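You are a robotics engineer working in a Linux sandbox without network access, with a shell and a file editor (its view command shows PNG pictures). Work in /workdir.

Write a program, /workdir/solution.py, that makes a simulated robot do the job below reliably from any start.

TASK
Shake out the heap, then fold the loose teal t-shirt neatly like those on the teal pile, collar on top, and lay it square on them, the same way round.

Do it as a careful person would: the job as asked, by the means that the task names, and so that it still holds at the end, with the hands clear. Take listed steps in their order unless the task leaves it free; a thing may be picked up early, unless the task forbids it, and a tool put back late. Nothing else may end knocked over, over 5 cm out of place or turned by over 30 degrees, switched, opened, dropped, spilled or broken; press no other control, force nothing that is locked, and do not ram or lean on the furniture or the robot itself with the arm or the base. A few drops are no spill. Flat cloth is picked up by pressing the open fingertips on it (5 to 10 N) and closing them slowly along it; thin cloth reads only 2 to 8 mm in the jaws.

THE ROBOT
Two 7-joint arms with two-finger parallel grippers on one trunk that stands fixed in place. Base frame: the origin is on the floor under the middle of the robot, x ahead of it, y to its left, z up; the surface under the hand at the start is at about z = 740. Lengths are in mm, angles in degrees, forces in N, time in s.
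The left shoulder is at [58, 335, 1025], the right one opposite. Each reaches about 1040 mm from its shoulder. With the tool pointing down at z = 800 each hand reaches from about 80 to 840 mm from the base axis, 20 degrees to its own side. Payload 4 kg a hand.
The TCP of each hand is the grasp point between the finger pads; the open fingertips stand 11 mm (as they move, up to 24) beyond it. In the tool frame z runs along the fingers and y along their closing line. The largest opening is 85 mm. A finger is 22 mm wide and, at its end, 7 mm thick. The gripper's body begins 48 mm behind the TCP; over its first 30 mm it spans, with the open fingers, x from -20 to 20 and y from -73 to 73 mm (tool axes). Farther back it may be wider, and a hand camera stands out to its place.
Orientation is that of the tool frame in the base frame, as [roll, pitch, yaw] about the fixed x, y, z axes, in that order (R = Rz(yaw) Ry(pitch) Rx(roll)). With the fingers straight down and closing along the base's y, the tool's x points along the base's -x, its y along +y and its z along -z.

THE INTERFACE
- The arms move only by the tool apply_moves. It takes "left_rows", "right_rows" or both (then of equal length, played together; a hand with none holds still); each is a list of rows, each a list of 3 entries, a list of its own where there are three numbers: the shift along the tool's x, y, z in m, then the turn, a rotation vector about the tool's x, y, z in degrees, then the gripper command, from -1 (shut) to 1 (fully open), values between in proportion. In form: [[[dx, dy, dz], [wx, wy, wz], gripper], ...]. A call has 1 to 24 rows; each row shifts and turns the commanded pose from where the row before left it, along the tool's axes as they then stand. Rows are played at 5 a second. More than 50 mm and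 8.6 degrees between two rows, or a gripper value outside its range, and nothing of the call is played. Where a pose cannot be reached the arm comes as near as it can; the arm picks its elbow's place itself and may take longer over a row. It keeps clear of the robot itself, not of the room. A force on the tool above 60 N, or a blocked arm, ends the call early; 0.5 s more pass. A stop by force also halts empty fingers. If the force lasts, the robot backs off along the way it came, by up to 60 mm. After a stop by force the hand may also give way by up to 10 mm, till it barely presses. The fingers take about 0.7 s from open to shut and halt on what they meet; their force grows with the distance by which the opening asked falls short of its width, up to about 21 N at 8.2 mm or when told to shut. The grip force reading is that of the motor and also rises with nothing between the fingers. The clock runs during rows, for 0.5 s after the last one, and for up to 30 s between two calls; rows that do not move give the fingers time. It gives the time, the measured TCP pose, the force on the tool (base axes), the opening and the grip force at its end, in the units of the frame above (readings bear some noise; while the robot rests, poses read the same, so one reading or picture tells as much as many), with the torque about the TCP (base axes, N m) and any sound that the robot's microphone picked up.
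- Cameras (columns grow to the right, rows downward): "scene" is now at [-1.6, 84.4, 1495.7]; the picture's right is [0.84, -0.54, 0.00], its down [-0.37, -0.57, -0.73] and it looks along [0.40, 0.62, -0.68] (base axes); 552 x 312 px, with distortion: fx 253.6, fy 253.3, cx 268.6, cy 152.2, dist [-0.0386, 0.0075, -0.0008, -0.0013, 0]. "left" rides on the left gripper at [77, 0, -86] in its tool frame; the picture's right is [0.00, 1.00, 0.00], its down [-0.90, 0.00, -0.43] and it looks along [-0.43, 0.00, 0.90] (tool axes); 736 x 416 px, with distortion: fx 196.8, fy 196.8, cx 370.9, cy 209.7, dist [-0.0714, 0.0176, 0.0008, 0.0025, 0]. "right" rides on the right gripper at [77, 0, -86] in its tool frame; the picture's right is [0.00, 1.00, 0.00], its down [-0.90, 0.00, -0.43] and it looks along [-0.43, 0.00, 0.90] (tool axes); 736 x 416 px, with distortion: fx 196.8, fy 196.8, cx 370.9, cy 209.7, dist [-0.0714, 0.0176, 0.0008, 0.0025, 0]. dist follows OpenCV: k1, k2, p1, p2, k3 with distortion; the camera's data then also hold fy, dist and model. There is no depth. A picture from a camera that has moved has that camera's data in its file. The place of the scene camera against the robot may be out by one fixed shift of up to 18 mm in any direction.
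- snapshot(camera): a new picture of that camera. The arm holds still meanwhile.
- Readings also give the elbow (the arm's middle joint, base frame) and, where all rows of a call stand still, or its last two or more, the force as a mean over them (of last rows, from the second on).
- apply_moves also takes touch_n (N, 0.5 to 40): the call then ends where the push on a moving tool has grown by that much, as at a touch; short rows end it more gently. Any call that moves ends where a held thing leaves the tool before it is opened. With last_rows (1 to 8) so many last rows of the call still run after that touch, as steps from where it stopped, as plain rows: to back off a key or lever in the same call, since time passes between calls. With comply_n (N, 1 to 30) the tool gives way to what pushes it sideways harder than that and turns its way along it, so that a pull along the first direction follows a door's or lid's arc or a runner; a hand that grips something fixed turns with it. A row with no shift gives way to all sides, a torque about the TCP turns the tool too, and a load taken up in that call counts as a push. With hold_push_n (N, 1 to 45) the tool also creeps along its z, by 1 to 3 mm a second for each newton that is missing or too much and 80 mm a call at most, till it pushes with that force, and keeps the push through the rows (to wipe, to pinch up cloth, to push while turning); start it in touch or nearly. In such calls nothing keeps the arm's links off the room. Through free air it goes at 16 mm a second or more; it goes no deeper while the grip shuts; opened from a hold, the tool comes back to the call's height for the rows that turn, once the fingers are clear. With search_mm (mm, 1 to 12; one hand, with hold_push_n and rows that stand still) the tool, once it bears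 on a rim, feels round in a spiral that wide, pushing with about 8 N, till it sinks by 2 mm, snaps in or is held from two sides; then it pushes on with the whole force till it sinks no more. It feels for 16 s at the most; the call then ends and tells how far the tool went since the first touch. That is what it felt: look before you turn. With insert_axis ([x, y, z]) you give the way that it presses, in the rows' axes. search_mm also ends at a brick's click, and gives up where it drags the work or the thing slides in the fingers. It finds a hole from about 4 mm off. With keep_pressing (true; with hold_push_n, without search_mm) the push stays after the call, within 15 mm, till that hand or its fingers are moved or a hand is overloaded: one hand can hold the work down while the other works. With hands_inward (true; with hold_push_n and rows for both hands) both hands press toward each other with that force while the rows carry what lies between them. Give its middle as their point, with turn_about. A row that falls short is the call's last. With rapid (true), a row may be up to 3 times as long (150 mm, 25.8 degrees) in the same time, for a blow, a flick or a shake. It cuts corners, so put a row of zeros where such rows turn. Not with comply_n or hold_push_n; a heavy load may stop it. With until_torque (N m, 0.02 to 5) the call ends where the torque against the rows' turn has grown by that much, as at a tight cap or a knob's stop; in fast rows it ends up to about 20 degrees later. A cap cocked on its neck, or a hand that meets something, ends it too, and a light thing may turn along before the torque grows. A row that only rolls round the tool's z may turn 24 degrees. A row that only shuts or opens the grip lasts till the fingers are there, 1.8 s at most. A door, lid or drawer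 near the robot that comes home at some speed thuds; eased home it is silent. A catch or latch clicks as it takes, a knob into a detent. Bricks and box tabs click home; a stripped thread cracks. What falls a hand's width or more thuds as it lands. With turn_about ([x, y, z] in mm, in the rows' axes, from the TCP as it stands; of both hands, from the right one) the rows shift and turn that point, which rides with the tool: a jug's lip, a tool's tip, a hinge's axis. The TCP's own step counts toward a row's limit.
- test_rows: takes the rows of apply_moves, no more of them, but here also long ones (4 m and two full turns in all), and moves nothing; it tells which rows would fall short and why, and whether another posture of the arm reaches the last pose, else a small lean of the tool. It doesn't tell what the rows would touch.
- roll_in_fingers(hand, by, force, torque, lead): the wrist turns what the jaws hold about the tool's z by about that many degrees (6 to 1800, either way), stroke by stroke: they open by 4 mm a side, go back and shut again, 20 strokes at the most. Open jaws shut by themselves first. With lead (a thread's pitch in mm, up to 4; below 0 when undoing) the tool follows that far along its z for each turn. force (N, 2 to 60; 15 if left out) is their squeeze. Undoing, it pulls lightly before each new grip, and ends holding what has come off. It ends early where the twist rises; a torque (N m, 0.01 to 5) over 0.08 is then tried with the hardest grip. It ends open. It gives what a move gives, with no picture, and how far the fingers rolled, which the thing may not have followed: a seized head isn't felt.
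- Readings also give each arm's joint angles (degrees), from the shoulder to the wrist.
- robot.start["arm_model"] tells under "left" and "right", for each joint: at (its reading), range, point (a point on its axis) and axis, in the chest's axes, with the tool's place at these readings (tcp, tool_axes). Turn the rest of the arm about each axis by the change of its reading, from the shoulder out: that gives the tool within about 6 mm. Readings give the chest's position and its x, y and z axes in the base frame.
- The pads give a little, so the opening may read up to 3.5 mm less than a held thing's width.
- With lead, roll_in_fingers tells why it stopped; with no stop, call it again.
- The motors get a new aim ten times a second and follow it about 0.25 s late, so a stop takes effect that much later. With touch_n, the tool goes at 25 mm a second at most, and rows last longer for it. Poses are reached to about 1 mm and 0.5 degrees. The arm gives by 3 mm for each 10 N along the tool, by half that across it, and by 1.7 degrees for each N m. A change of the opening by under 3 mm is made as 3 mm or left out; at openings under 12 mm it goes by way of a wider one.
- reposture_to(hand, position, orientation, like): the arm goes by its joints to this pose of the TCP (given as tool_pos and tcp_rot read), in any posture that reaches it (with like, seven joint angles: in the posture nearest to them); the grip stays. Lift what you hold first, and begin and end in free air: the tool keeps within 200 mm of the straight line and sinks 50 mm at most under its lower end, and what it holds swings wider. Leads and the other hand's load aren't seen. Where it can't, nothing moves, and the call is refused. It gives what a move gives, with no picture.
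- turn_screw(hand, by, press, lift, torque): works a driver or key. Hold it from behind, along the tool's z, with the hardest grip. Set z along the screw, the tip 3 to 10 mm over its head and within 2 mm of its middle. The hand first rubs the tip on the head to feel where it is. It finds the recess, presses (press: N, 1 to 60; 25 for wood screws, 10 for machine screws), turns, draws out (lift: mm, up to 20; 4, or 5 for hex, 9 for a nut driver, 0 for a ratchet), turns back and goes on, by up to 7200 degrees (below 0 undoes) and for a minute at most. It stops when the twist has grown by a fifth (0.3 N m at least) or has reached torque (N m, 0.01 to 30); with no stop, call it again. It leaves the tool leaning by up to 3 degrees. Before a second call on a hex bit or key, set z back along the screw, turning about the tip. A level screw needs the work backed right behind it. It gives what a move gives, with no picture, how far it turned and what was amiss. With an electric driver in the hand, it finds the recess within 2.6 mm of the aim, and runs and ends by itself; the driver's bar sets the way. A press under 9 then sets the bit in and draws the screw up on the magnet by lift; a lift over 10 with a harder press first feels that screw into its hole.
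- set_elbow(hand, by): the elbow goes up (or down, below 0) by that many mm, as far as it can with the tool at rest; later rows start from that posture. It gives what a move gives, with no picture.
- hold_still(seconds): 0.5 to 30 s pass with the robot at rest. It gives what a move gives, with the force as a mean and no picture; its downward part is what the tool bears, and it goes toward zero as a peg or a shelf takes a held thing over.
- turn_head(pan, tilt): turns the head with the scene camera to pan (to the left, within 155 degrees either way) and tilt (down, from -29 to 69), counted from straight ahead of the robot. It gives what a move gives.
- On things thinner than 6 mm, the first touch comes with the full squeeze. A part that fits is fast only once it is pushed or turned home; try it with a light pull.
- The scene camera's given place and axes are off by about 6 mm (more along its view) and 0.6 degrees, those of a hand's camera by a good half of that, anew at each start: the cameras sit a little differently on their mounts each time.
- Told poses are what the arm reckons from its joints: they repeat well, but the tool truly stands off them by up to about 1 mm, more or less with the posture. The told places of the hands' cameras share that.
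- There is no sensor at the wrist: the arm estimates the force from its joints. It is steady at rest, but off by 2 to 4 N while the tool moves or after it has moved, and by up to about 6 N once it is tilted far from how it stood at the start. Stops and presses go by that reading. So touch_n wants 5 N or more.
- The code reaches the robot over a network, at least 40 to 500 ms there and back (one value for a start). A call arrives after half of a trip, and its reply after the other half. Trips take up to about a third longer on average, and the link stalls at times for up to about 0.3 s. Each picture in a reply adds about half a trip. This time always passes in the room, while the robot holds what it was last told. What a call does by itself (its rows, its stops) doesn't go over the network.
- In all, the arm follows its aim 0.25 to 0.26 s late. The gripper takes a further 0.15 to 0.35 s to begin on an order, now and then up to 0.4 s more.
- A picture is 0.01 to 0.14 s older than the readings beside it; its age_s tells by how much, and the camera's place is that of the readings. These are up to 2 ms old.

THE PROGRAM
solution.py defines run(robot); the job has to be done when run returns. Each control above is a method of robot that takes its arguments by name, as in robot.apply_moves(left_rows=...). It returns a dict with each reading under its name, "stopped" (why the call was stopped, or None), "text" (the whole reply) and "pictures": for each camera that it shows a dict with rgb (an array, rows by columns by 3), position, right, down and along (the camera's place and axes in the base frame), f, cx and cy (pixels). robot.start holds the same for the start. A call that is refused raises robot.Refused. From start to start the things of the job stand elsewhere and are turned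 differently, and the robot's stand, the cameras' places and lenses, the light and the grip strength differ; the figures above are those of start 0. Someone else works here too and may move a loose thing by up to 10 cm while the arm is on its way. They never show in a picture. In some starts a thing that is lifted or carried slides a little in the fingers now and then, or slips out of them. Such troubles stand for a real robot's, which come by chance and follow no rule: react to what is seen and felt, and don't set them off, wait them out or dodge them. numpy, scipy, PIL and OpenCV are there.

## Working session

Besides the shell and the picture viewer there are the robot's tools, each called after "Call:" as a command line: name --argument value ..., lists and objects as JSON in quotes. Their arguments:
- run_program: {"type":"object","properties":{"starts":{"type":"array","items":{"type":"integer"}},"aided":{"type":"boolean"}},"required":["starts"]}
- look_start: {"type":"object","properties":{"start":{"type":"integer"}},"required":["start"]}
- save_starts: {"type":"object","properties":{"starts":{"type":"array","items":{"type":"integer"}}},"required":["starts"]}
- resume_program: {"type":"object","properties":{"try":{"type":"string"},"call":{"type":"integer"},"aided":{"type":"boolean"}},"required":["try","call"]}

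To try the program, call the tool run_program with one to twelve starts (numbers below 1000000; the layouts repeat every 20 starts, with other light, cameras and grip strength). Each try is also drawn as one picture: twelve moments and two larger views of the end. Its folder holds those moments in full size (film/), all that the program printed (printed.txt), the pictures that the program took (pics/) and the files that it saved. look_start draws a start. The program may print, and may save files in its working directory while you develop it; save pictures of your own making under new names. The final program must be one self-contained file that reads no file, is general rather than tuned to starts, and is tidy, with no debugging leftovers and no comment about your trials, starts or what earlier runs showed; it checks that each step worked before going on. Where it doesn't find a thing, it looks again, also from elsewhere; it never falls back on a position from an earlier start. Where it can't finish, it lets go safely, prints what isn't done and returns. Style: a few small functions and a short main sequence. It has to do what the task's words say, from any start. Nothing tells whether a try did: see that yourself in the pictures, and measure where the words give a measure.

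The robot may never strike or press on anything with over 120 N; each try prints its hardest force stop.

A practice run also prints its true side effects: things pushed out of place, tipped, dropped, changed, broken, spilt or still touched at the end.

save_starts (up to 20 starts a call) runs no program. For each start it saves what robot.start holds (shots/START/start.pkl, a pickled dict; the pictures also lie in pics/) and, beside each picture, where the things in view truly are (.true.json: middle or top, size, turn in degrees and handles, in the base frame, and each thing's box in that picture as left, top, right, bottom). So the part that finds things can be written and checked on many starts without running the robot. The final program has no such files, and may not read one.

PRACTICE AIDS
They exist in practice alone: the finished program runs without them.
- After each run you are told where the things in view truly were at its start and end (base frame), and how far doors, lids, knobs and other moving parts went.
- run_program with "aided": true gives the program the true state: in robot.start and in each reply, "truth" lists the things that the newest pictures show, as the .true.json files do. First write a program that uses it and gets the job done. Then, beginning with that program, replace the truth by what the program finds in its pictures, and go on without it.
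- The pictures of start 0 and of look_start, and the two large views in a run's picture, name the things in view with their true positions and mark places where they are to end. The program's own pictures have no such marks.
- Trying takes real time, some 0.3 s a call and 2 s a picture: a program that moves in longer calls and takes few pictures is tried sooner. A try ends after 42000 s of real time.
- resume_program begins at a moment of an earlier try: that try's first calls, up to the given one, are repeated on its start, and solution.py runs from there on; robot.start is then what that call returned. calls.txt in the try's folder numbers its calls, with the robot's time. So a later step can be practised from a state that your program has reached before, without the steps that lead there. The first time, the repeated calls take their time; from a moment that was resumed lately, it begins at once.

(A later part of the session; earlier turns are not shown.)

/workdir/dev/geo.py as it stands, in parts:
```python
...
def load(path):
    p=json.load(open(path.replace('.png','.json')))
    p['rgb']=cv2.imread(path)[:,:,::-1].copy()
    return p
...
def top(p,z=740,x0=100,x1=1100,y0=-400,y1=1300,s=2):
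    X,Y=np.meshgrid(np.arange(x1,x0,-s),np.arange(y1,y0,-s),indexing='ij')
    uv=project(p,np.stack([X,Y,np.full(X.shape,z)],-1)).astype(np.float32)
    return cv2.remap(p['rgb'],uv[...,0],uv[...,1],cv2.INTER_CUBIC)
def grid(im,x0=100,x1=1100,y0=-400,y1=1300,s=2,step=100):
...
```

View /workdir/dev/t.jpg

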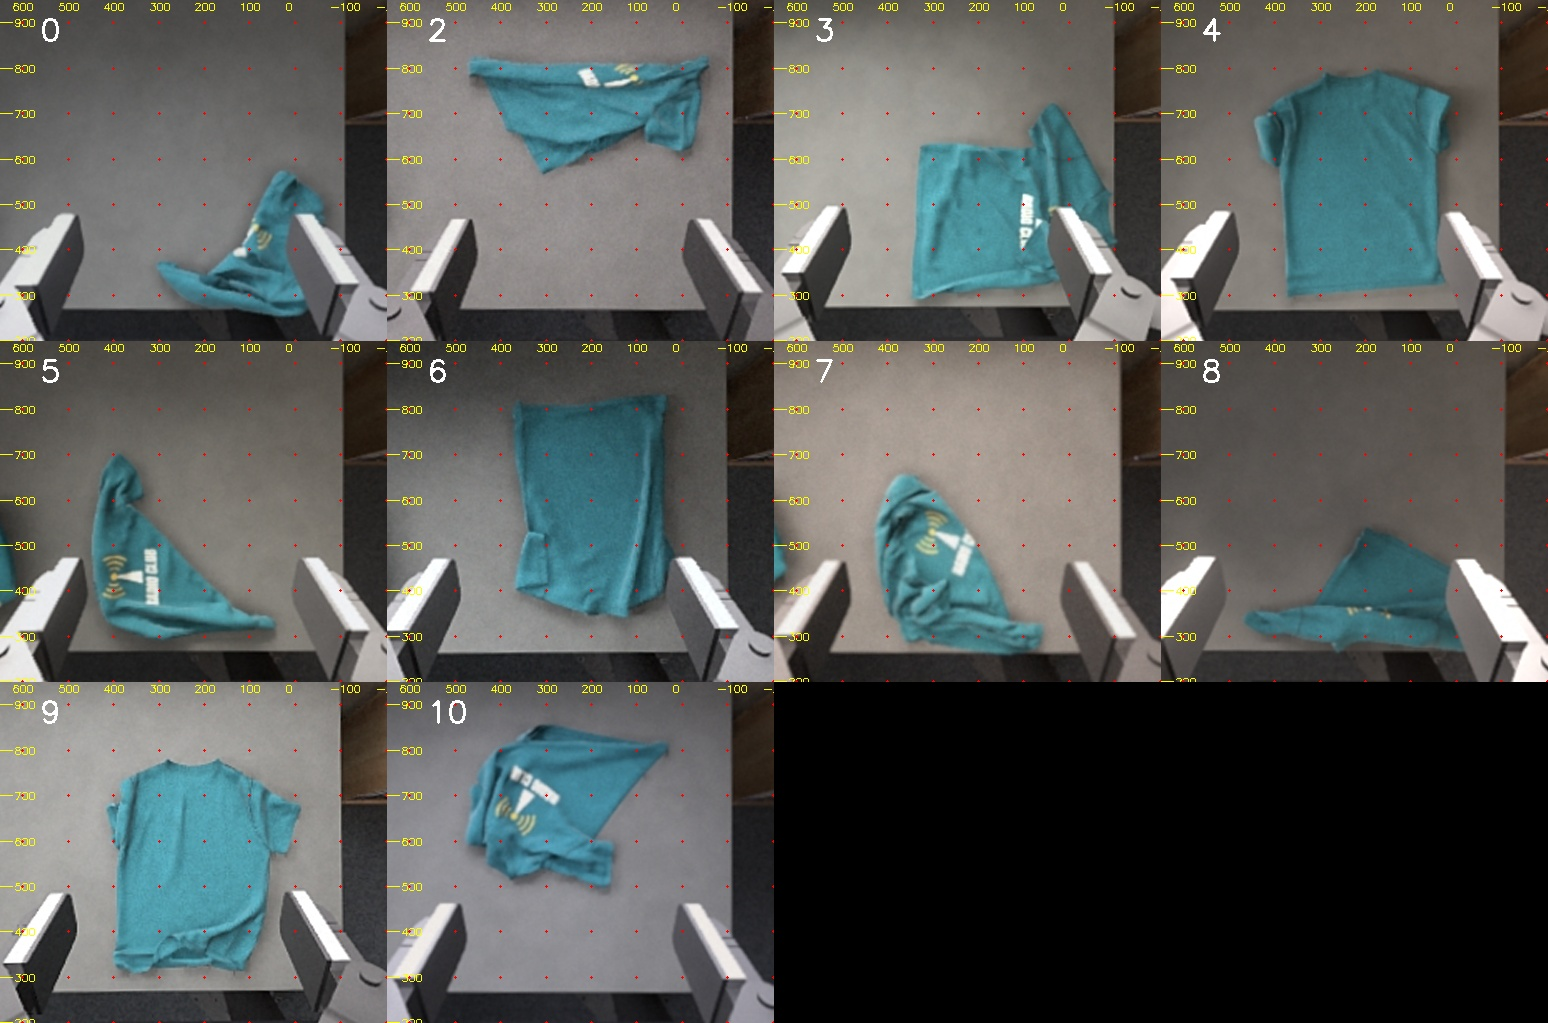

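```bash
cd /workdir
for s in 1 11 0 5 7 10; do echo "== $s"; grep -E '^(apply|dist|half|lost|   note)' runs/007_start$s/log.txt | python3 -c "
import sys,re
out=[]
for l in sys.stdin:
    l=l.strip()
    if l.startswith('apply'):
        w=re.findall(r'\| (\w) [-0-9 ]+err (\d+) F [-0-9 ]+w ([0-9.]+)',l); t=re.search(r' t ([0-9.]+)',l).group(1)
        out.append('%d:'%float(t)+','.join(a+('%.0f'%float(c))+('e'+b if int(b)>4 else '') for a,b,c in w)+('!'+l.split('stopped')[1][:45] if 'stopped' in l else ''))
    elif l.startswith('dist'): out.append('['+l[5:]+']')
    elif l.startswith('half'): out.append('T%.0f/%.0f'%(float(l.split()[1]),float(l.split()[3])))
print(' '.join(out))"; done; for s in 0 1 2 3 4 5 6 7 8 9 10 11; do awk '/real/{T+=$4} END{printf "%d ",T}' runs/007_start$s/log.txt; done
```

```text
== 1
4:L45,R85 13:L5 16:L5,R85 19:L4 [207 139 347 395] 22:R85 24:R85 28:R0 29:L4,R0 31:L85 33:L85,R0 36:R0
== 11
5:L44,R85 10:L9 12:L7,R85 16:L7 [306 269 169 166] 18:R85 20:R85 24:R0 27:L7,R0 29:L85 31:L85,R0 34:R0
== 0
4:L45,R85 10:L10 13:L9,R85 17:L9 [198 119 200 370] 18:R85 20:R85 24:R2 27:L9,R2 28:L85 31:L85,R2 33:R2 [380 571 522 28] 35:L85 37:L85 42:L2 44:L2,R2 46:R85 49:L2,R85 52:L2 [328 13 379 557] 57:L2 59:R85 60:R85 65:R9 68:L2,R8 T152/-0 70:L2,R8 T162/2 71:L2,R8 T172/5 72:L2,R8 T182/8 75:L2,R8 79:L2,R9e7 81:L50,R50 85:L85,R85e9 89:L85
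== 5
4:L45,R85 9:L6 13:L6,R85 16:L6 [333 302 190 175] 19:R85 21:R85 25:R2 27:L6,R2 29:L85 31:L85,R2 34:R2 [26 319 555 382] 35:L85 37:L85 41:L4 44:L4,R2 T256/1 46:L4,R2 T266/2 48:L4,R2 T276/3 49:L4,R2 T286/2 51:L4,R2 56:L4,R2 57:L50,R51 61:L85,R85 65:L46,R46 70:L7,R4 71:L7,R4e5 74:L7,R4 T155/2 75:L7,R4 T165/8 78:L7,R4 82:L7e5,R4e6 84:L50,R51 87:L85e5,R85e6 91:L85
== 7
4:L45,R85 13:L6 16:L5,R85 20:L5 [351 331 169 271] 22:R85 24:R85 27:R3 29:L5,R3 30:L85 33:L85,R3 36:R3 [16 278 531 371] 38:L85 39:L85 47:L4 49:L4,R3 T245/-1 50:L4,R3 T255/-2 52:L4,R3 T265/-1 53:L4,R3 T275/3 55:L4,R3 59:L4,R2 61:L50,R50 63:L85,R85 66:L46,R45 70:L5,R5 71:L5,R5 73:L4,R5 T155/9 75:L4,R5 80:L4,R5e8 83:L50,R50e6 85:L85,R85e6 88:L85
== 10
4:L45,R85 9:L8 11:L7,R85 14:L7 [337 323 197 180] 17:R85 18:R85 27:R3 29:L7,R3 31:L85 33:L85,R3 36:R3 [9 311 565 381] 40:R3 42:L85 44:L85 48:L5 52:L5,R3 T150/5 54:L5,R3 T160/4 55:L5,R3 T170/5 56:L5,R3 T180/10 58:L5,R3 61:L5,R3 63:L51e5,R51 66:L85,R85 69:L85
2931 1353 2974 2708 2292 2847 2384 2889 2669 2927 2274 1457 
```

```bash
cd /workdir
cd dev; python3 -c "
from geo import *; import glob
rows=[]
for s in [3,5,7,9]:
    fs=sorted(glob.glob(f'../runs/007_start{s}/pics/*.png')); nm=[f.split('_')[-1][:-4] for f in fs]
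    i=[k for k in range(len(fs)-2) if nm[k:k+3]==['left','right','scene'] and k>3][0]
    a=[cv2.imread(fs[i-1])[0:260,120:440], grid(top(load(fs[i]),z=744,x0=250,x1=900,y0=-150,y1=650,s=2.5),x0=250,x1=900,y0=-150,y1=650,s=2.5)[:,:,::-1],cv2.imread(fs[i+4])[0:260,120:440]]
    k=[k for k in range(3,len(fs)-1) if nm[k:k+2]==['left','left']][0]
    a.append(cv2.resize(cv2.imread(fs[k])[:,130:610],(300,260)))
    rows.append(np.hstack(a))
cv2.imwrite('t.jpg',np.vstack(rows))
"; for s in 3 5 7 9; do grep truth ../runs/007_start$s/log.txt | tail -9 | head -1 | tr -d "',"; done
```

```text
   truth [714 221 745 478 461 746 791 301 741 444 -81 742] neck 709 36 742 mid 598 179 748 open 0.61
   truth [651 -23 742 435 225 752 684 532 746 429 155 741] neck 444 422 746 mid 547 269 748 open 0.56
   truth [460 -51 758 661 155 748 464 489 743 691 102 741] neck 653 363 742 mid 547 215 748 open 0.56
   truth [662 -21 748 424 210 742 652 520 745 546 285 741] neck 644 462 779 mid 603 294 754 open 0.4
```

View /workdir/dev/t.jpg

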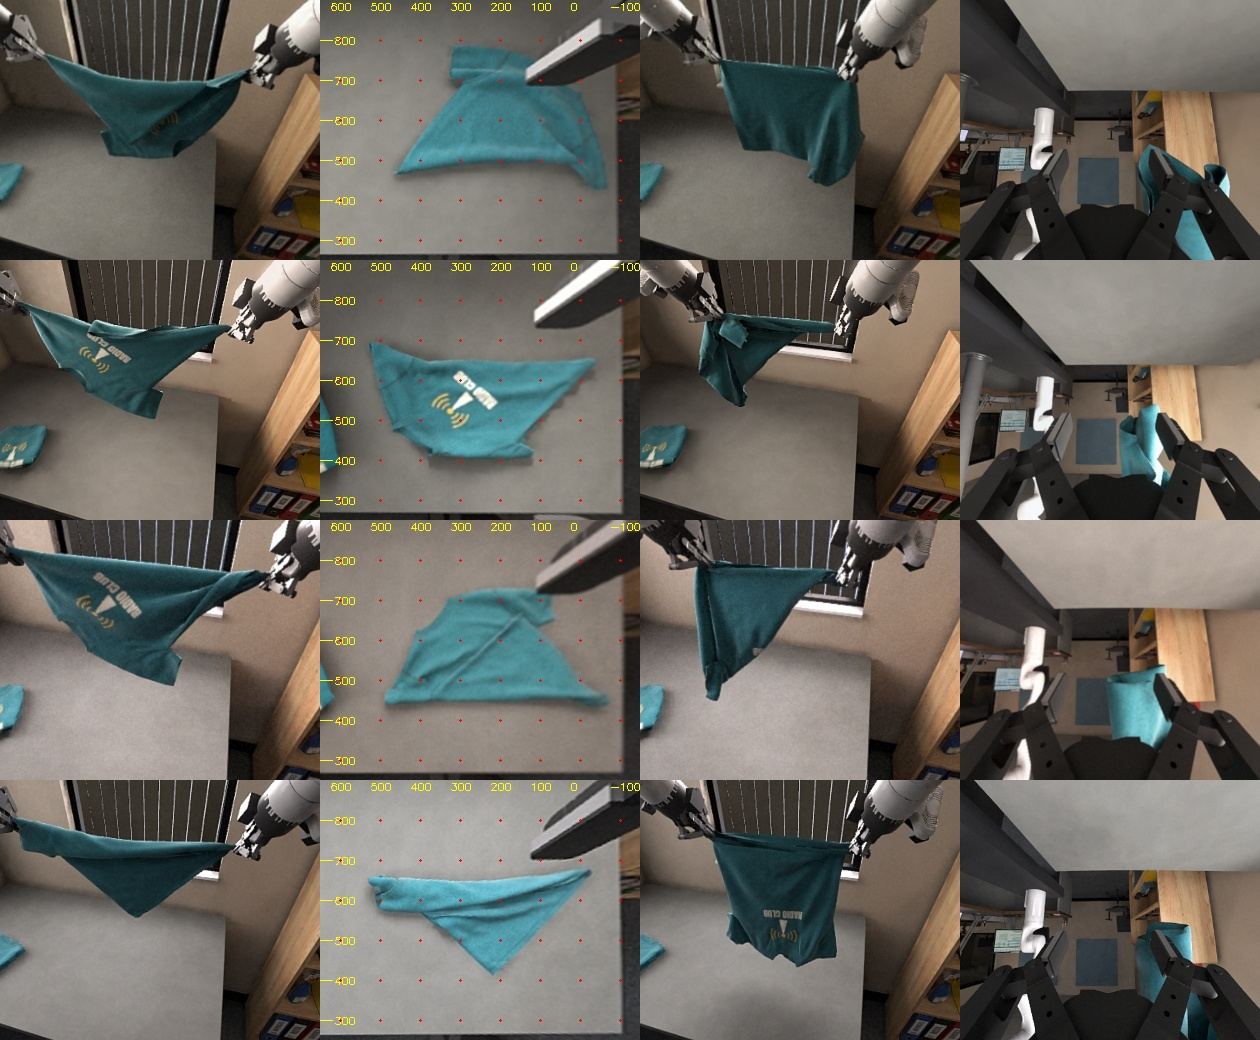

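```bash
cd /workdir
cd dev; python3 -c "
from geo import *; import glob
a=[]
for s in [4,9]:
    l=sorted(glob.glob(f'../runs/007_start{s}/pics/*left.png'))[-1]
    a.append(grid(top(load(l),z=744,x0=270,x1=850,y0=-60,y1=480,s=.8),x0=270,x1=850,y0=-60,y1=480,s=.8,step=50))
cv2.imwrite('t.jpg',np.hstack(a)[:,:,::-1])
"; tail -4 ../runs/007_start9/log.txt | grep truth | tr -d "',"
```

```text
   truth [337 158 759 324 383 744 686 404 745 681 -6 747] neck 767 224 742 mid 553 224 746 open 0.82
```

View /workdir/dev/t.jpg

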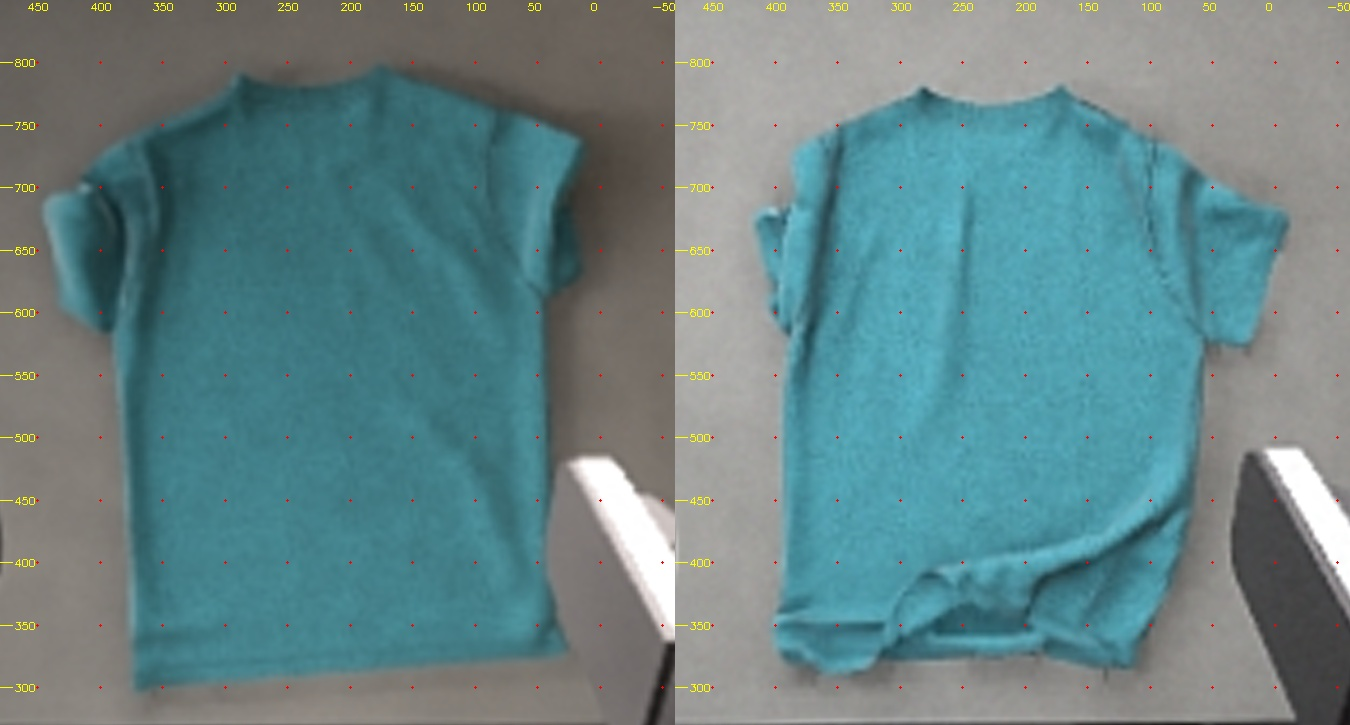

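```bash
cd /workdir
cat > dev/jit.py <<'E'
"""Tiny compiler: a Python subset -> x86-64. Types: int, and float4 (scalars are broadcast).
Annotations: V = (n,4) float32 array, F = float32 array, I = int64 array, int, float."""
import ast, inspect, textwrap, mmap, ctypes, struct, numpy as np
V, F, I = 'V', 'F', 'I'
G = [0, 1, 2, 6, 8, 9, 10, 11]
class C:
    def __init__(s, fn):
        t = ast.parse(textwrap.dedent(inspect.getsource(fn))).body[0]
        s.g = fn.__globals__; s.b = bytearray(); s.slot = {}; s.ty = {}; s.const = {}; s.lab = []; s.fix = []; s.loops = []
        s.args = [(a.arg, a.annotation.id) for a in t.args.args]
        for n, k in s.args: s.var(n); s.ty[n] = k
        s.end = s.new(); s.block(t.body); s.here(s.end); s.b += b'\xc3'
        for at, l in s.fix: s.b[at:at + 4] = struct.pack('<i', s.lab[l] - at - 4)
        s.m = mmap.mmap(-1, len(s.b) + 16, prot=7); s.m.write(bytes(s.b))
        s.f = ctypes.CFUNCTYPE(ctypes.c_int64, ctypes.c_void_p)(ctypes.addressof(ctypes.c_char.from_buffer(s.m)))
        s.mem = np.zeros((len(s.slot) + 1, 4), np.float32); s.im = s.mem.view(np.int64)
        for v, k in s.const.items(): s.mem[s.slot[k]] = v
    def __call__(s, *a):
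        assert len(a) == len(s.args)
        for i, ((n, k), v) in enumerate(zip(s.args, a)):
            if k == 'int': s.im[i, 0] = v
            elif k == 'float': s.mem[i] = v
            else:
                assert v.flags.c_contiguous and v.dtype == (np.int64 if k == 'I' else np.float32), n
                s.im[i, 0] = v.ctypes.data
        return s.f(s.mem.ctypes.data)
    def var(s, n): return ('m', 7, 16 * s.slot.setdefault(n, len(s.slot)))
    def cst(s, v): s.const[v] = 'c%r' % (v,); return s.var(s.const[v])
    def new(s): s.lab.append(None); return len(s.lab) - 1
    def here(s, l): s.lab[l] = len(s.b)
    def jmp(s, l, cc=None): s.b += b'\xe9' if cc is None else bytes([15, 0x80 + cc]); s.fix.append((len(s.b), l)); s.b += b'\0' * 4
    def rm(s, r, m):
        if isinstance(m, int): return m >> 3, bytes([0xc0 | (r & 7) << 3 | m & 7])
        return m[1] >> 3, bytes([0x80 | (r & 7) << 3 | m[1] & 7]) + struct.pack('<i', m[2])
    def op(s, code, r, m, imm=b''):
        B, t = s.rm(r, m); s.b += bytes([0x48 | (r >> 3) << 2 | B]) + bytes(code) + t + imm
    def vx(s, code, r, v, m, pp=0, mp=1, w=0, imm=None):
        B, t = s.rm(r, m); s.b += bytes([0xc4, (~(r >> 3) & 1) << 7 | 0x40 | (~B & 1) << 5 | mp, w << 7 | (~v & 15) << 3 | pp, code]) + t + (b'' if imm is None else bytes([imm]))
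    def lit(s, n):
        if isinstance(n, ast.Constant): return n.value
        if isinstance(n, ast.Name) and n.id not in s.ty: return s.g[n.id]
    def isint(s, n):
        if s.lit(n) is not None: return isinstance(s.lit(n), int)
        if isinstance(n, ast.Name): return s.ty[n.id] == 'int'
        if isinstance(n, ast.Subscript): return s.ty[n.value.id] == 'I'
        if isinstance(n, ast.BinOp): return s.isint(n.left) and s.isint(n.right)
        if isinstance(n, ast.UnaryOp): return s.isint(n.operand)
        if isinstance(n, ast.Call): return n.func.id == 'int'
        return False
    def addr(s, n, i, x):
        s.iex(n.slice, i, x); s.op([0xc1], 4, G[i], bytes([{'V': 4, 'F': 2, 'I': 3}[s.ty[n.value.id]]])); s.op([3], G[i], s.var(n.value.id)); return ('m', G[i], 0)
    def iex(s, n, i, x):
        r = G[i]; assert s.isint(n), ast.unparse(n)
        if s.lit(n) is not None: s.op([0xc7], 0, r, struct.pack('<i', s.lit(n)))
        elif isinstance(n, ast.Name): s.op([0x8b], r, s.var(n.id))
        elif isinstance(n, ast.Subscript): s.op([0x8b], r, s.addr(n, i, x))
        elif isinstance(n, ast.UnaryOp): s.iex(n.operand, i, x); s.op([0xf7], 3, r)
        elif isinstance(n, ast.Call): s.fex(n.args[0], i, x); s.vx(0x2c, r, 0, x, pp=2, w=1)
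        else:
            s.iex(n.left, i, x); s.iex(n.right, i + 1, x)
            s.op({ast.Add: [3], ast.Sub: [0x2b], ast.Mult: [15, 0xaf], ast.BitAnd: [0x23]}[type(n.op)], r, G[i + 1])
    def opnd(s, n, i, x):
        if s.lit(n) is not None: return s.cst(float(s.lit(n)))
        if isinstance(n, ast.Name) and s.ty[n.id] == 'float': return s.var(n.id)
        s.fex(n, i, x); return x
    def fex(s, n, i, x):
        perm = lambda d, m, k: s.vx(4, d, 0, m, pp=1, mp=3, imm=k)
        if s.lit(n) is not None: s.vx(0x10, x, 0, s.cst(float(s.lit(n))))
        elif s.isint(n): s.iex(n, i, x); s.vx(0x57, x, x, x); s.vx(0x2a, x, x, G[i], pp=2, w=1); perm(x, x, 0)
        elif isinstance(n, ast.Name): s.vx(0x10, x, 0, s.var(n.id))
        elif isinstance(n, ast.Subscript):
            m = s.addr(n, i, x); s.vx(0x10, x, 0, m) if s.ty[n.value.id] == 'V' else s.vx(0x18, x, 0, m, pp=1, mp=2)
        elif isinstance(n, ast.Attribute): perm(x, s.opnd(n.value, i, x), 0x55 * 'xyzw'.index(n.attr))
        elif isinstance(n, ast.UnaryOp): s.fex(n.operand, i, x); s.vx(0x59, x, x, s.cst(-1.))
        elif isinstance(n, ast.Tuple): s.vx(0x10, x, 0, s.cst(tuple(float(ast.literal_eval(e)) for e in n.elts)))
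        elif isinstance(n, ast.BinOp): s.fex(n.left, i, x); s.vx({ast.Add: 0x58, ast.Sub: 0x5c, ast.Mult: 0x59, ast.Div: 0x5e}[type(n.op)], x, x, s.opnd(n.right, i, x + 1))
        else:
            f = n.func.id; s.fex(n.args[0], i, x)
            if f == 'sqrt': s.vx(0x51, x, 0, x)
            elif f == 'abs': s.vx(0x59, x + 1, x, s.cst(-1.)); s.vx(0x5f, x, x, x + 1)
            elif f in ('min', 'max'): s.vx(0x5d if f == 'min' else 0x5f, x, x, s.opnd(n.args[1], i, x + 1))
            elif f == 'dot':
                s.vx(0x59, x, x, s.opnd(n.args[1], i, x + 1))
                for k in (0xb1, 0x4e): perm(x + 1, x, k); s.vx(0x58, x, x, x + 1)
            elif f == 'cross':
                s.fex(n.args[1], i, x + 1); perm(x + 2, x, 0xc9); perm(x + 3, x + 1, 0xc9)
                s.vx(0x59, x, x, x + 3); s.vx(0x59, x + 2, x + 2, x + 1); s.vx(0x5c, x, x, x + 2); perm(x, x, 0xc9)
            else: assert f == 'float', f
    def cond(s, n, l, want):
        if isinstance(n, ast.BoolOp):
            if isinstance(n.op, ast.Or) == want:
                for v in n.values: s.cond(v, l, want)
            else:
                k = s.new()
                for v in n.values[:-1]: s.cond(v, k, not want)
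                s.cond(n.values[-1], l, want); s.here(k)
            return
        a, b, o = n.left, n.comparators[0], type(n.ops[0]).__name__; assert len(n.ops) == 1
        if s.isint(a) and s.isint(b):
            s.iex(a, 0, 0); s.iex(b, 1, 0); s.op([0x3b], 0, 1); cc = dict(Eq=4, NotEq=5, Lt=12, GtE=13, LtE=14, Gt=15)[o]
        else:
            s.fex(a, 0, 0); s.vx(0x2f, 0, 0, s.opnd(b, 0, 1)); cc = dict(Eq=4, NotEq=5, Lt=2, GtE=3, LtE=6, Gt=7)[o]
        s.jmp(l, cc if want else cc ^ 1)
    def assign(s, t, v):
        if isinstance(t, ast.Name):
            k = s.ty.get(t.id) or ('int' if s.isint(v) else 'float')
            s.iex(v, 0, 0) if k == 'int' else s.fex(v, 0, 0)
            s.ty[t.id] = k; s.op([0x89], 0, s.var(t.id)) if k == 'int' else s.vx(0x11, 0, 0, s.var(t.id))
        elif s.ty[t.value.id] == 'I': s.iex(v, 0, 0); s.op([0x89], 0, s.addr(t, 1, 0))
        else: s.fex(v, 0, 0); s.vx(0x11, 0, 0, s.addr(t, 0, 1), pp=0 if s.ty[t.value.id] == 'V' else 2)
    def block(s, body):
        for n in body:
            if isinstance(n, ast.Assign): s.assign(n.targets[0], n.value)
            elif isinstance(n, ast.AugAssign): s.assign(n.target, ast.BinOp(n.target, n.op, n.value))
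            elif isinstance(n, ast.If):
                a, b = s.new(), s.new(); s.cond(n.test, a, False); s.block(n.body)
                if n.orelse: s.jmp(b)
                s.here(a); s.block(n.orelse); s.here(b)
            elif isinstance(n, ast.For):
                r = n.iter.args; hi = ast.Name('hi%d' % len(s.lab)); a, c, e = s.new(), s.new(), s.new()
                s.assign(hi, r[-1]); s.assign(n.target, r[0] if len(r) > 1 else ast.Constant(0))
                s.here(a); s.cond(ast.Compare(n.target, [ast.Lt()], [hi]), e, False)
                s.loops.append((c, e)); s.block(n.body); s.loops.pop()
                s.here(c); s.op([0xff], 0, s.var(n.target.id)); s.jmp(a); s.here(e)
            elif isinstance(n, ast.Continue): s.jmp(s.loops[-1][0])
            elif isinstance(n, ast.Break): s.jmp(s.loops[-1][1])
            elif isinstance(n, ast.Return): s.iex(n.value, 0, 0); s.jmp(s.end)
            else: assert isinstance(n, (ast.Expr, ast.Pass)), n
jit = C
E
cat > dev/cloth.py <<'E'
import numpy as np, cv2
from scipy.spatial import Delaunay
from jit import jit, V, F, I
f32 = np.float32
H = 1.7; CELL = 26.0; NH = 8191
HALF = [(0, 0), (175, 0), (172, 288), (210, 275), (243, 385), (135, 438), (57, 480), (30, 470), (0, 467)]
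SEAM = [0, 1, 1, 0, 1, 1, 0, 0]
def mesh(d=17.):
    B = []; seam = []
    for k in range(8):
        a, b = np.array(HALF[k], float), np.array(HALF[k + 1], float); n = max(1, round(np.linalg.norm(b - a) / d))
        for i in range(n): B.append(a + (b - a) * i / n); seam.append(SEAM[k] or (i == 0 and k and SEAM[k - 1]))
    B.append(np.array(HALF[-1], float)); seam.append(0)
    B = np.array(B + [p * [-1, 1] for p in B[-2:0:-1]]); seam = np.array(seam + seam[-2:0:-1], bool)
    poly = B.astype(f32); ins = lambda p: cv2.pointPolygonTest(poly, (float(p[0]), float(p[1])), True)
    rs = np.random.RandomState(0)
    Q = np.array([(x + (j % 2) * d / 2, y) for j, y in enumerate(np.arange(d * .866, 480, d * .866)) for x in np.arange(-15, 16) * d])
    Q = Q[[ins(p) > d * .55 for p in Q]]; Q += rs.randn(*Q.shape) * 1.2
    U = np.vstack([B, Q]); seam = np.r_[seam, np.zeros(len(Q), bool)]; T = Delaunay(U).simplices
    e1, e2 = U[T[:, 1]] - U[T[:, 0]], U[T[:, 2]] - U[T[:, 0]]; ar = e1[:, 0] * e2[:, 1] - e1[:, 1] * e2[:, 0]
    T[ar < 0] = T[ar < 0][:, ::-1]; T = T[(abs(ar) > 20) & np.array([ins(U[t].mean(0)) > 0 for t in T])]
    back = np.where(seam, np.arange(len(U)), len(U) + np.cumsum(~seam) - 1)
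    c = U[T].mean(1); TF = T[((c[:, 0] / 50) ** 2 + ((c[:, 1] - 482) / 50) ** 2 > 1)]; TB = back[T[~seam[T].all(1)]][:, ::-1]
    side = np.r_[np.where(seam, 0, 1), -np.ones((~seam).sum(), int)]; U = np.vstack([U, U[~seam]])
    T = np.vstack([TF, TB]); face = np.r_[np.ones(len(TF), int), -np.ones(len(TB), int)]
    used = np.unique(T); m = np.zeros(len(U), int); m[used] = np.arange(len(used))
    return U[used], side[used], m[T], face

@jit
def broad(x: V, E: I, ne: int, T: I, nt: int, n: int, rest: V, mid: V, rmid: V, key: I, head: I, order: I, out: I, mg: float):
    m = 0
    for mode in range(2):
        cnt = nt
        if mode == 1: cnt = ne
        for k in range(NH + 3): head[k] = 0
        for k in range(cnt):
            if mode == 0:
                p = (x[T[3 * k]] + x[T[3 * k + 1]] + x[T[3 * k + 2]]) / 3.; rmid[k] = (rest[T[3 * k]] + rest[T[3 * k + 1]] + rest[T[3 * k + 2]]) / 3.
            else:
                p = (x[E[2 * k]] + x[E[2 * k + 1]]) * .5; rmid[k] = (rest[E[2 * k]] + rest[E[2 * k + 1]]) * .5
            mid[k] = p; q = p / CELL + 200.
            h = (int(q.x) * 929 + int(q.y) * 31 + int(q.z)) & NH; key[k] = h; head[h] += 1
        for k in range(NH + 2): head[k + 1] += head[k]
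        for k in range(cnt):
            head[key[k]] -= 1; order[head[key[k]]] = k
        if mode == 0: cnt = n
        for i in range(cnt):
            if mode == 0:
                p = x[i]; r = rest[i]; lim = (11. + mg) * (11. + mg); near = 330.
            else:
                p = mid[i]; r = rmid[i]; a = E[2 * i]; b = E[2 * i + 1]; lim = (17. + mg * .6) * (17. + mg * .6); near = 480.
            q = p / CELL + 200.; h0 = int(q.x) * 929 + int(q.y) * 31 + int(q.z)
            for dx in range(-1, 2):
                for dy in range(-1, 2):
                    for dz in range(-1, 2):
                        h = (h0 + dx * 929 + dy * 31 + dz) & NH
                        for o in range(head[h], head[h + 1]):
                            k = order[o]
                            if mode == 1 and k <= i: continue
                            d = mid[k] - p
                            if dot(d, d) > lim: continue
                            d = rmid[k] - r
                            if dot(d, d) < near or m > 399000: continue
                            if mode == 0:
                                a = T[3 * k]; b = T[3 * k + 1]; c = T[3 * k + 2]
                                if a == i or b == i or c == i: continue
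                                nn = cross(x[b] - x[a], x[c] - x[a]); s = dot(nn, p - x[a])
                                if s * s > mg * mg * dot(nn, nn): continue
                                out[5 * m] = 0; out[5 * m + 1] = i; out[5 * m + 2] = a; out[5 * m + 3] = b; out[5 * m + 4] = c; m += 1
                            else:
                                c = E[2 * k]; e = E[2 * k + 1]
                                if a == c or a == e or b == c or b == e: continue
                                u = x[b] - x[a]; w = x[e] - x[c]; d = x[a] - x[c]
                                uu = dot(u, u); ww = dot(w, w); uw = dot(u, w); ud = dot(u, d); wd = dot(w, d)
                                s = min(max((uw * wd - ud * ww) / (uu * ww - uw * uw + 1.), 0.), 1.); t = min(max((uw * s + wd) / ww, 0.), 1.); s = min(max((uw * t - ud) / uu, 0.), 1.)
                                d = d + u * s - w * t
                                if dot(d, d) > mg * mg: continue
                                out[5 * m] = 1; out[5 * m + 1] = a; out[5 * m + 2] = b; out[5 * m + 3] = c; out[5 * m + 4] = e; m += 1
    return m

@jit
def advance(x: V, v: V, xp: V, w: F, goal: V, n: int, E: I, L: F, ne: int, Bi: I, Bk: V, Ba: F, nb: int, pr: I, npr: int, ci: I, cw: V, cn: V, box: V, blocks: int, sub: int, dt: float, drag: float, mut: float, muc: float):
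    total = blocks * sub; done = 0; m = 0
    for blk in range(blocks):
        m = 0
        for k in range(npr):
            a = pr[5 * k + 1]; b = pr[5 * k + 2]; c = pr[5 * k + 3]; e = pr[5 * k + 4]
            if pr[5 * k] == 0:
                u = x[c] - x[b]; q = x[e] - x[b]; d = x[a] - x[b]
                uu = dot(u, u); qq = dot(q, q); uq = dot(u, q); ud = dot(u, d); qd = dot(q, d); den = 1. / (uu * qq - uq * uq + .01)
                s = (qq * ud - uq * qd) * den; t = (uu * qd - uq * ud) * den
                if s < -.1 or t < -.1 or s + t > 1.1: continue
                wt = (1, 0, 0, 0) - (0, 1, 0, 0) * (1. - s - t) - (0, 0, 1, 0) * s - (0, 0, 0, 1) * t
            else:
                u = x[b] - x[a]; q = x[e] - x[c]; d = x[a] - x[c]
                uu = dot(u, u); qq = dot(q, q); uq = dot(u, q); ud = dot(u, d); qd = dot(q, d); den = uu * qq - uq * uq
                if den < .03 * uu * qq: continue
                s = (uq * qd - ud * qq) / den; t = (uu * qd - uq * ud) / den
                if s < -.03 or s > 1.03 or t < -.03 or t > 1.03: continue
                wt = (1, 0, 0, 0) * (1. - s) + (0, 1, 0, 0) * s - (0, 0, 1, 0) * (1. - t) - (0, 0, 0, 1) * t
            nn = cross(u, q); nn = nn / sqrt(dot(nn, nn) + 1e-6); gap = dot(nn, d)
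            if gap < 0.:
                nn = -nn; gap = -gap
            rv = dot(nn, v[a] * wt.x + v[b] * wt.y + v[c] * wt.z + v[e] * wt.w)
            if gap + min(rv, 0.) * dt * sub * 1.5 > H + 1.2 or m > 199000: continue
            ms = w[a] * wt.x * wt.x + w[b] * wt.y * wt.y + w[c] * wt.z * wt.z + w[e] * wt.w * wt.w
            if ms < .12: continue
            ci[4 * m] = a; ci[4 * m + 1] = b; ci[4 * m + 2] = c; ci[4 * m + 3] = e; cw[m] = wt; cn[2 * m] = nn; cn[2 * m + 1] = (1, 0, 0, 0) / ms + (0, 1, 0, 0) * min(H, gap + .15); m += 1
        for st in range(sub):
            for i in range(n):
                xp[i] = x[i]
                if w[i] > 0.: x[i] += (v[i] * (1. - drag * dt) + (0, 0, -9810, 0) * dt) * dt
                else: x[i] += (goal[i] - x[i]) / (total - done)
            done += 1
            for k in range(nb):
                a = Bi[4 * k]; b = Bi[4 * k + 1]; c = Bi[4 * k + 2]; e = Bi[4 * k + 3]; wt = Bk[k]; p = x[a]
                d = ((x[b] - p) * wt.y + (x[c] - p) * wt.z + (x[e] - p) * wt.w) * Ba[k]
                p = xp[a]; d = d * 9. - ((xp[b] - p) * wt.y + (xp[c] - p) * wt.z + (xp[e] - p) * wt.w) * (Ba[k] * 8.)
                x[a] -= d * (wt.x * w[a]); x[b] -= d * (wt.y * w[b]); x[c] -= d * (wt.z * w[c]); x[e] -= d * (wt.w * w[e])
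            for it in range(2):
                for k in range(ne):
                    a = E[2 * k]; b = E[2 * k + 1]; d = x[a] - x[b]; s = 1. - L[k] / sqrt(dot(d, d) + 1e-6)
                    d = d * (min(max(s, s * .08), .12) / (w[a] + w[b] + .15))
                    x[a] -= d * w[a]; x[b] += d * w[b]
                for k in range(m):
                    a = ci[4 * k]; b = ci[4 * k + 1]; c = ci[4 * k + 2]; e = ci[4 * k + 3]; wt = cw[k]; nn = cn[2 * k]; p = x[a]
                    d = (x[b] - p) * wt.y + (x[c] - p) * wt.z + (x[e] - p) * wt.w
                    s = cn[2 * k + 1].y - dot(d, nn)
                    if s <= 0.: continue
                    p = xp[a]; d = d - (xp[b] - p) * wt.y - (xp[c] - p) * wt.z - (xp[e] - p) * wt.w; d = d - nn * dot(d, nn)
                    d = (nn * s - d * min(1., muc * s / sqrt(dot(d, d) + 1e-12))) * cn[2 * k + 1].x
                    x[a] += d * (wt.x * w[a]); x[b] += d * (wt.y * w[b]); x[c] += d * (wt.z * w[c]); x[e] += d * (wt.w * w[e])
                for i in range(n):
                    p = x[i]
                    if p.z > 784. or w[i] == 0.: continue
                    for j in range(2):
                        d = p - box[5 * j]; q = (1, 0, 0, 0) * dot(d, box[5 * j + 1]) + (0, 1, 0, 0) * dot(d, box[5 * j + 2]) + d * (0, 0, 1, 0)
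                        q = q - min(max(q, -box[5 * j + 3]), box[5 * j + 3]); t = sqrt(dot(q, q) + 1e-12); s = box[5 * j + 4].x - t
                        if s <= 0.: continue
                        nn = (box[5 * j + 1] * q.x + box[5 * j + 2] * q.y + q * (0, 0, 1, 0)) / t
                        d = p - xp[i]; d = d - nn * dot(d, nn)
                        p = p + nn * s - d * min(1., mut * box[5 * j + 4].y * s / sqrt(dot(d, d) + 1e-12))
                    x[i] = p
            for i in range(n): v[i] = min(max((x[i] - xp[i]) / dt, -1500.), 1500.)
    return m

@jit
def raster(p: V, A: V, Bq: V, T: I, nt: int, W: int, Hh: int, zb: F, oa: V, ob: V):
    for k in range(nt):
        i = T[3 * k]; j = T[3 * k + 1]; l = T[3 * k + 2]; a = p[i]; b = p[j]; c = p[l]
        lo = min(min(a, b), c); hi = max(max(a, b), c)
        if lo.z < 8. or hi.x < 0. or hi.y < 0. or lo.x > float(W) or lo.y > float(Hh): continue
        u = b - a; q = c - a; den = u.x * q.y - u.y * q.x
        if abs(den) < 1e-4: continue
        for y in range(int(max(lo.y, 0.)), int(min(hi.y + 1., float(Hh)))):
            for xx in range(int(max(lo.x, 0.)), int(min(hi.x + 1., float(W)))):
                dx = xx - a.x; dy = y - a.y; s = (dx * q.y - dy * q.x) / den; t = (u.x * dy - u.y * dx) / den
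                if s < 0. or t < 0. or s + t > 1.: continue
                z = (a + u * s + q * t).z; o = y * W + xx
                if z < zb[o]:
                    zb[o] = z; r = 1. - s - t
                    oa[o] = A[i] * r + A[j] * s + A[l] * t; ob[o] = Bq[i] * r + Bq[j] * s + Bq[l] * t
    return 0

def pad(a): return np.ascontiguousarray(np.c_[a, np.zeros((len(a), 4 - a.shape[1]))], f32)
class Cloth:
    def __init__(s, bend=14., drag=2.2, mut=.6, muc=.45, dt=1e-3):
        s.U, s.side, s.T, s.face = mesh(); U = s.U; n = s.n = len(U); s.T = np.ascontiguousarray(s.T, np.int64)
        s.drag, s.mut, s.muc, s.dt = drag, mut, muc, dt
        ed = {}
        for t, f in zip(s.T, s.face):
            for k in range(3): ed.setdefault(tuple(sorted((t[k], t[(k + 1) % 3]))), []).append((t[(k + 2) % 3], f))
        rs = np.random.RandomState(1); keys = list(ed); rs.shuffle(keys)
        s.E = np.array(keys, np.int64); s.L = np.linalg.norm(U[s.E[:, 0]] - U[s.E[:, 1]], axis=1).astype(f32)
        cot = lambda a, b: a @ b / abs(a[0] * b[1] - a[1] * b[0]); Bi, Bk, Ba = [], [], []
        for a, b in keys:
            for f in (1, -1):
                o = [c for c, g in ed[a, b] if g == f]
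                if len(o) != 2: continue
                c, d = o; e = U[b] - U[a]
                c1, c2, c3, c4 = cot(e, U[c] - U[a]), cot(e, U[d] - U[a]), cot(-e, U[c] - U[b]), cot(-e, U[d] - U[b])
                K = np.array([c3 + c4, c1 + c2, -c1 - c3, -c2 - c4]); area = e @ e * (1 / (c1 + c3) + 1 / (c2 + c4)) / 2
                k = 9810 * bend ** 3 / 250 * dt * dt / area; Bi.append([a, b, c, d]); Bk.append(K); Ba.append(k / (1 + 9 * k * K @ K))
        s.Bi, s.Bk, s.Ba = np.array(Bi, np.int64), np.array(Bk, f32), np.array(Ba, f32)
        s.rest = pad(np.c_[U, s.side * 40.]); s.flat(); s.xp = s.x.copy(); s.w = np.ones(n, f32); s.goal = s.x.copy()
        z = lambda *k, t=f32: np.zeros(k, t); s.mid, s.rmid = z(len(s.E), 4), z(len(s.E), 4)
        s.key, s.head, s.order, s.pr, s.ci = (z(k, t=np.int64) for k in (len(s.E), NH + 4, len(s.E), 2000000, 800000))
        s.cw, s.cn = z(200000, 4), z(400000, 4); s.pile((480, 850), 0)
        s.keys = [int(np.argmin(np.linalg.norm(U - k, axis=1) + (s.side > 0) * .1)) for k in [(-175, 0), (175, 0), (-243, 385), (243, 385), (0, 467)]]
    def flat(s, at=(300, 210), yaw=0, up=-1):
        c, n = np.cos(np.radians(yaw)), np.sin(np.radians(yaw)); u, v = s.U.T; u = -u * up
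        s.x = pad(np.c_[at[0] + c * v - n * u, at[1] + n * v + c * u, 742.2 + s.side * up * 1.1]); s.v = s.x * 0
    def pile(s, xy, yaw):
        c, n = np.cos(np.radians(yaw)), np.sin(np.radians(yaw))
        s.box = pad(np.array([[665, 590, 720], [1, 0, 0], [0, 1, 0], [392, 692, 12], [8.9, 1, 0], [*xy, 730], [c, n, 0], [-n, c, 0], [110, 95, 39], [12.9, 1.3, 0]]))
    def step(s, T=.02):
        rel = np.abs(s.v - s.v.mean(0)).max(); mg = float(np.clip(H + 2 + rel * T * .8, 4, 9))
        s.npr = broad(s.x, s.E, len(s.E), s.T, len(s.T), s.n, s.rest, s.mid, s.rmid, s.key, s.head, s.order, s.pr, mg)
        s.nc = advance(s.x, s.v, s.xp, s.w, s.goal, s.n, s.E, s.L, len(s.E), s.Bi, s.Bk, s.Ba, len(s.Bi), s.pr, s.npr, s.ci, s.cw, s.cn, s.box, round(T / s.dt / 4), 4, s.dt, s.drag, s.mut, s.muc)
    def crossings(s):
        p = s.pr[:5 * s.npr].reshape(-1, 5); from scipy.spatial import cKDTree
        x = s.x[:, :3].astype(float); pairs = cKDTree(x[s.E].mean(1)).sparse_distance_matrix(cKDTree(x[s.T].mean(1)), 16, output_type='ndarray')
        e, t = s.E[pairs['i']], s.T[pairs['j']]; ok = ~(e[:, :, None] == t[:, None, :]).any((1, 2)); e, t = e[ok], t[ok]
        M = np.stack([x[t[:, 1]] - x[t[:, 0]], x[t[:, 2]] - x[t[:, 0]], x[e[:, 0]] - x[e[:, 1]]], -1) + np.eye(3) * 1e-7
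        r = np.linalg.solve(M, (x[e[:, 0]] - x[t[:, 0]])[..., None])[..., 0]
        return int(((r > 0).all(1) & (r[:, 0] + r[:, 1] < 1) & (r[:, 2] < 1)).sum())
E
cat > dev/t1.py <<'E'
from cloth import *; import time
c=Cloth(); print(c.n,len(c.T),len(c.E))
def go(i,to,T):
    a=c.x[i].copy(); n=int(T/.02); t=time.time()
    for k in range(n):
        c.goal[i]=a+np.r_[to,0]*(k+1)/n; c.step()
    print('%.2f s/s'%((time.time()-t)/T),c.npr,c.nc,'cross',c.crossings(),'ext',c.x[:,:3].min(0).round(),c.x[:,:3].max(0).round(),'vmax',np.abs(c.v).max().round())
go([],(0,0,0),.4)
i=np.where(np.linalg.norm(c.U-[175,0],axis=1)<20)[0]; c.w[i]=0
go(i,(200,0,700),2.5); go(i,(0,0,0),2); go(i,(0,0,-640),2.5); c.w[:]=1; go([],(0,0,0),1)
i=np.where(np.linalg.norm(c.U-[-243,385],axis=1)<20)[0]; c.w[i]=0
go(i,(0,0,700),2.5); go(i,(0,0,0),2)
E
cd dev; python3 t1.py
```

```text
1390 2692 4084
2.36 s/s 28330 23883 cross 0 ext [300. -33. 741.] [780. 453. 743.] vmax 0.0
1.63 s/s 22079 5964 cross 4 ext [409. 316. 874.] [ 613.  444. 1443.] vmax 300.0
1.30 s/s 20514 6935 cross 4 ext [419. 298. 876.] [ 610.  440. 1443.] vmax 46.0
2.03 s/s 82559 5398 cross 26 ext [390. 272. 741.] [633. 464. 821.] vmax 291.0
2.78 s/s 83287 5236 cross 44 ext [372. 272. 741.] [633. 521. 812.] vmax 495.0
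2.13 s/s 26876 3628 cross 153 ext [ 397.  269. 1202.] [ 574.  471. 1460.] vmax 331.0
1.67 s/s 17947 3622 cross 146 ext [ 404.  266. 1194.] [ 572.  468. 1459.] vmax 24.0
```

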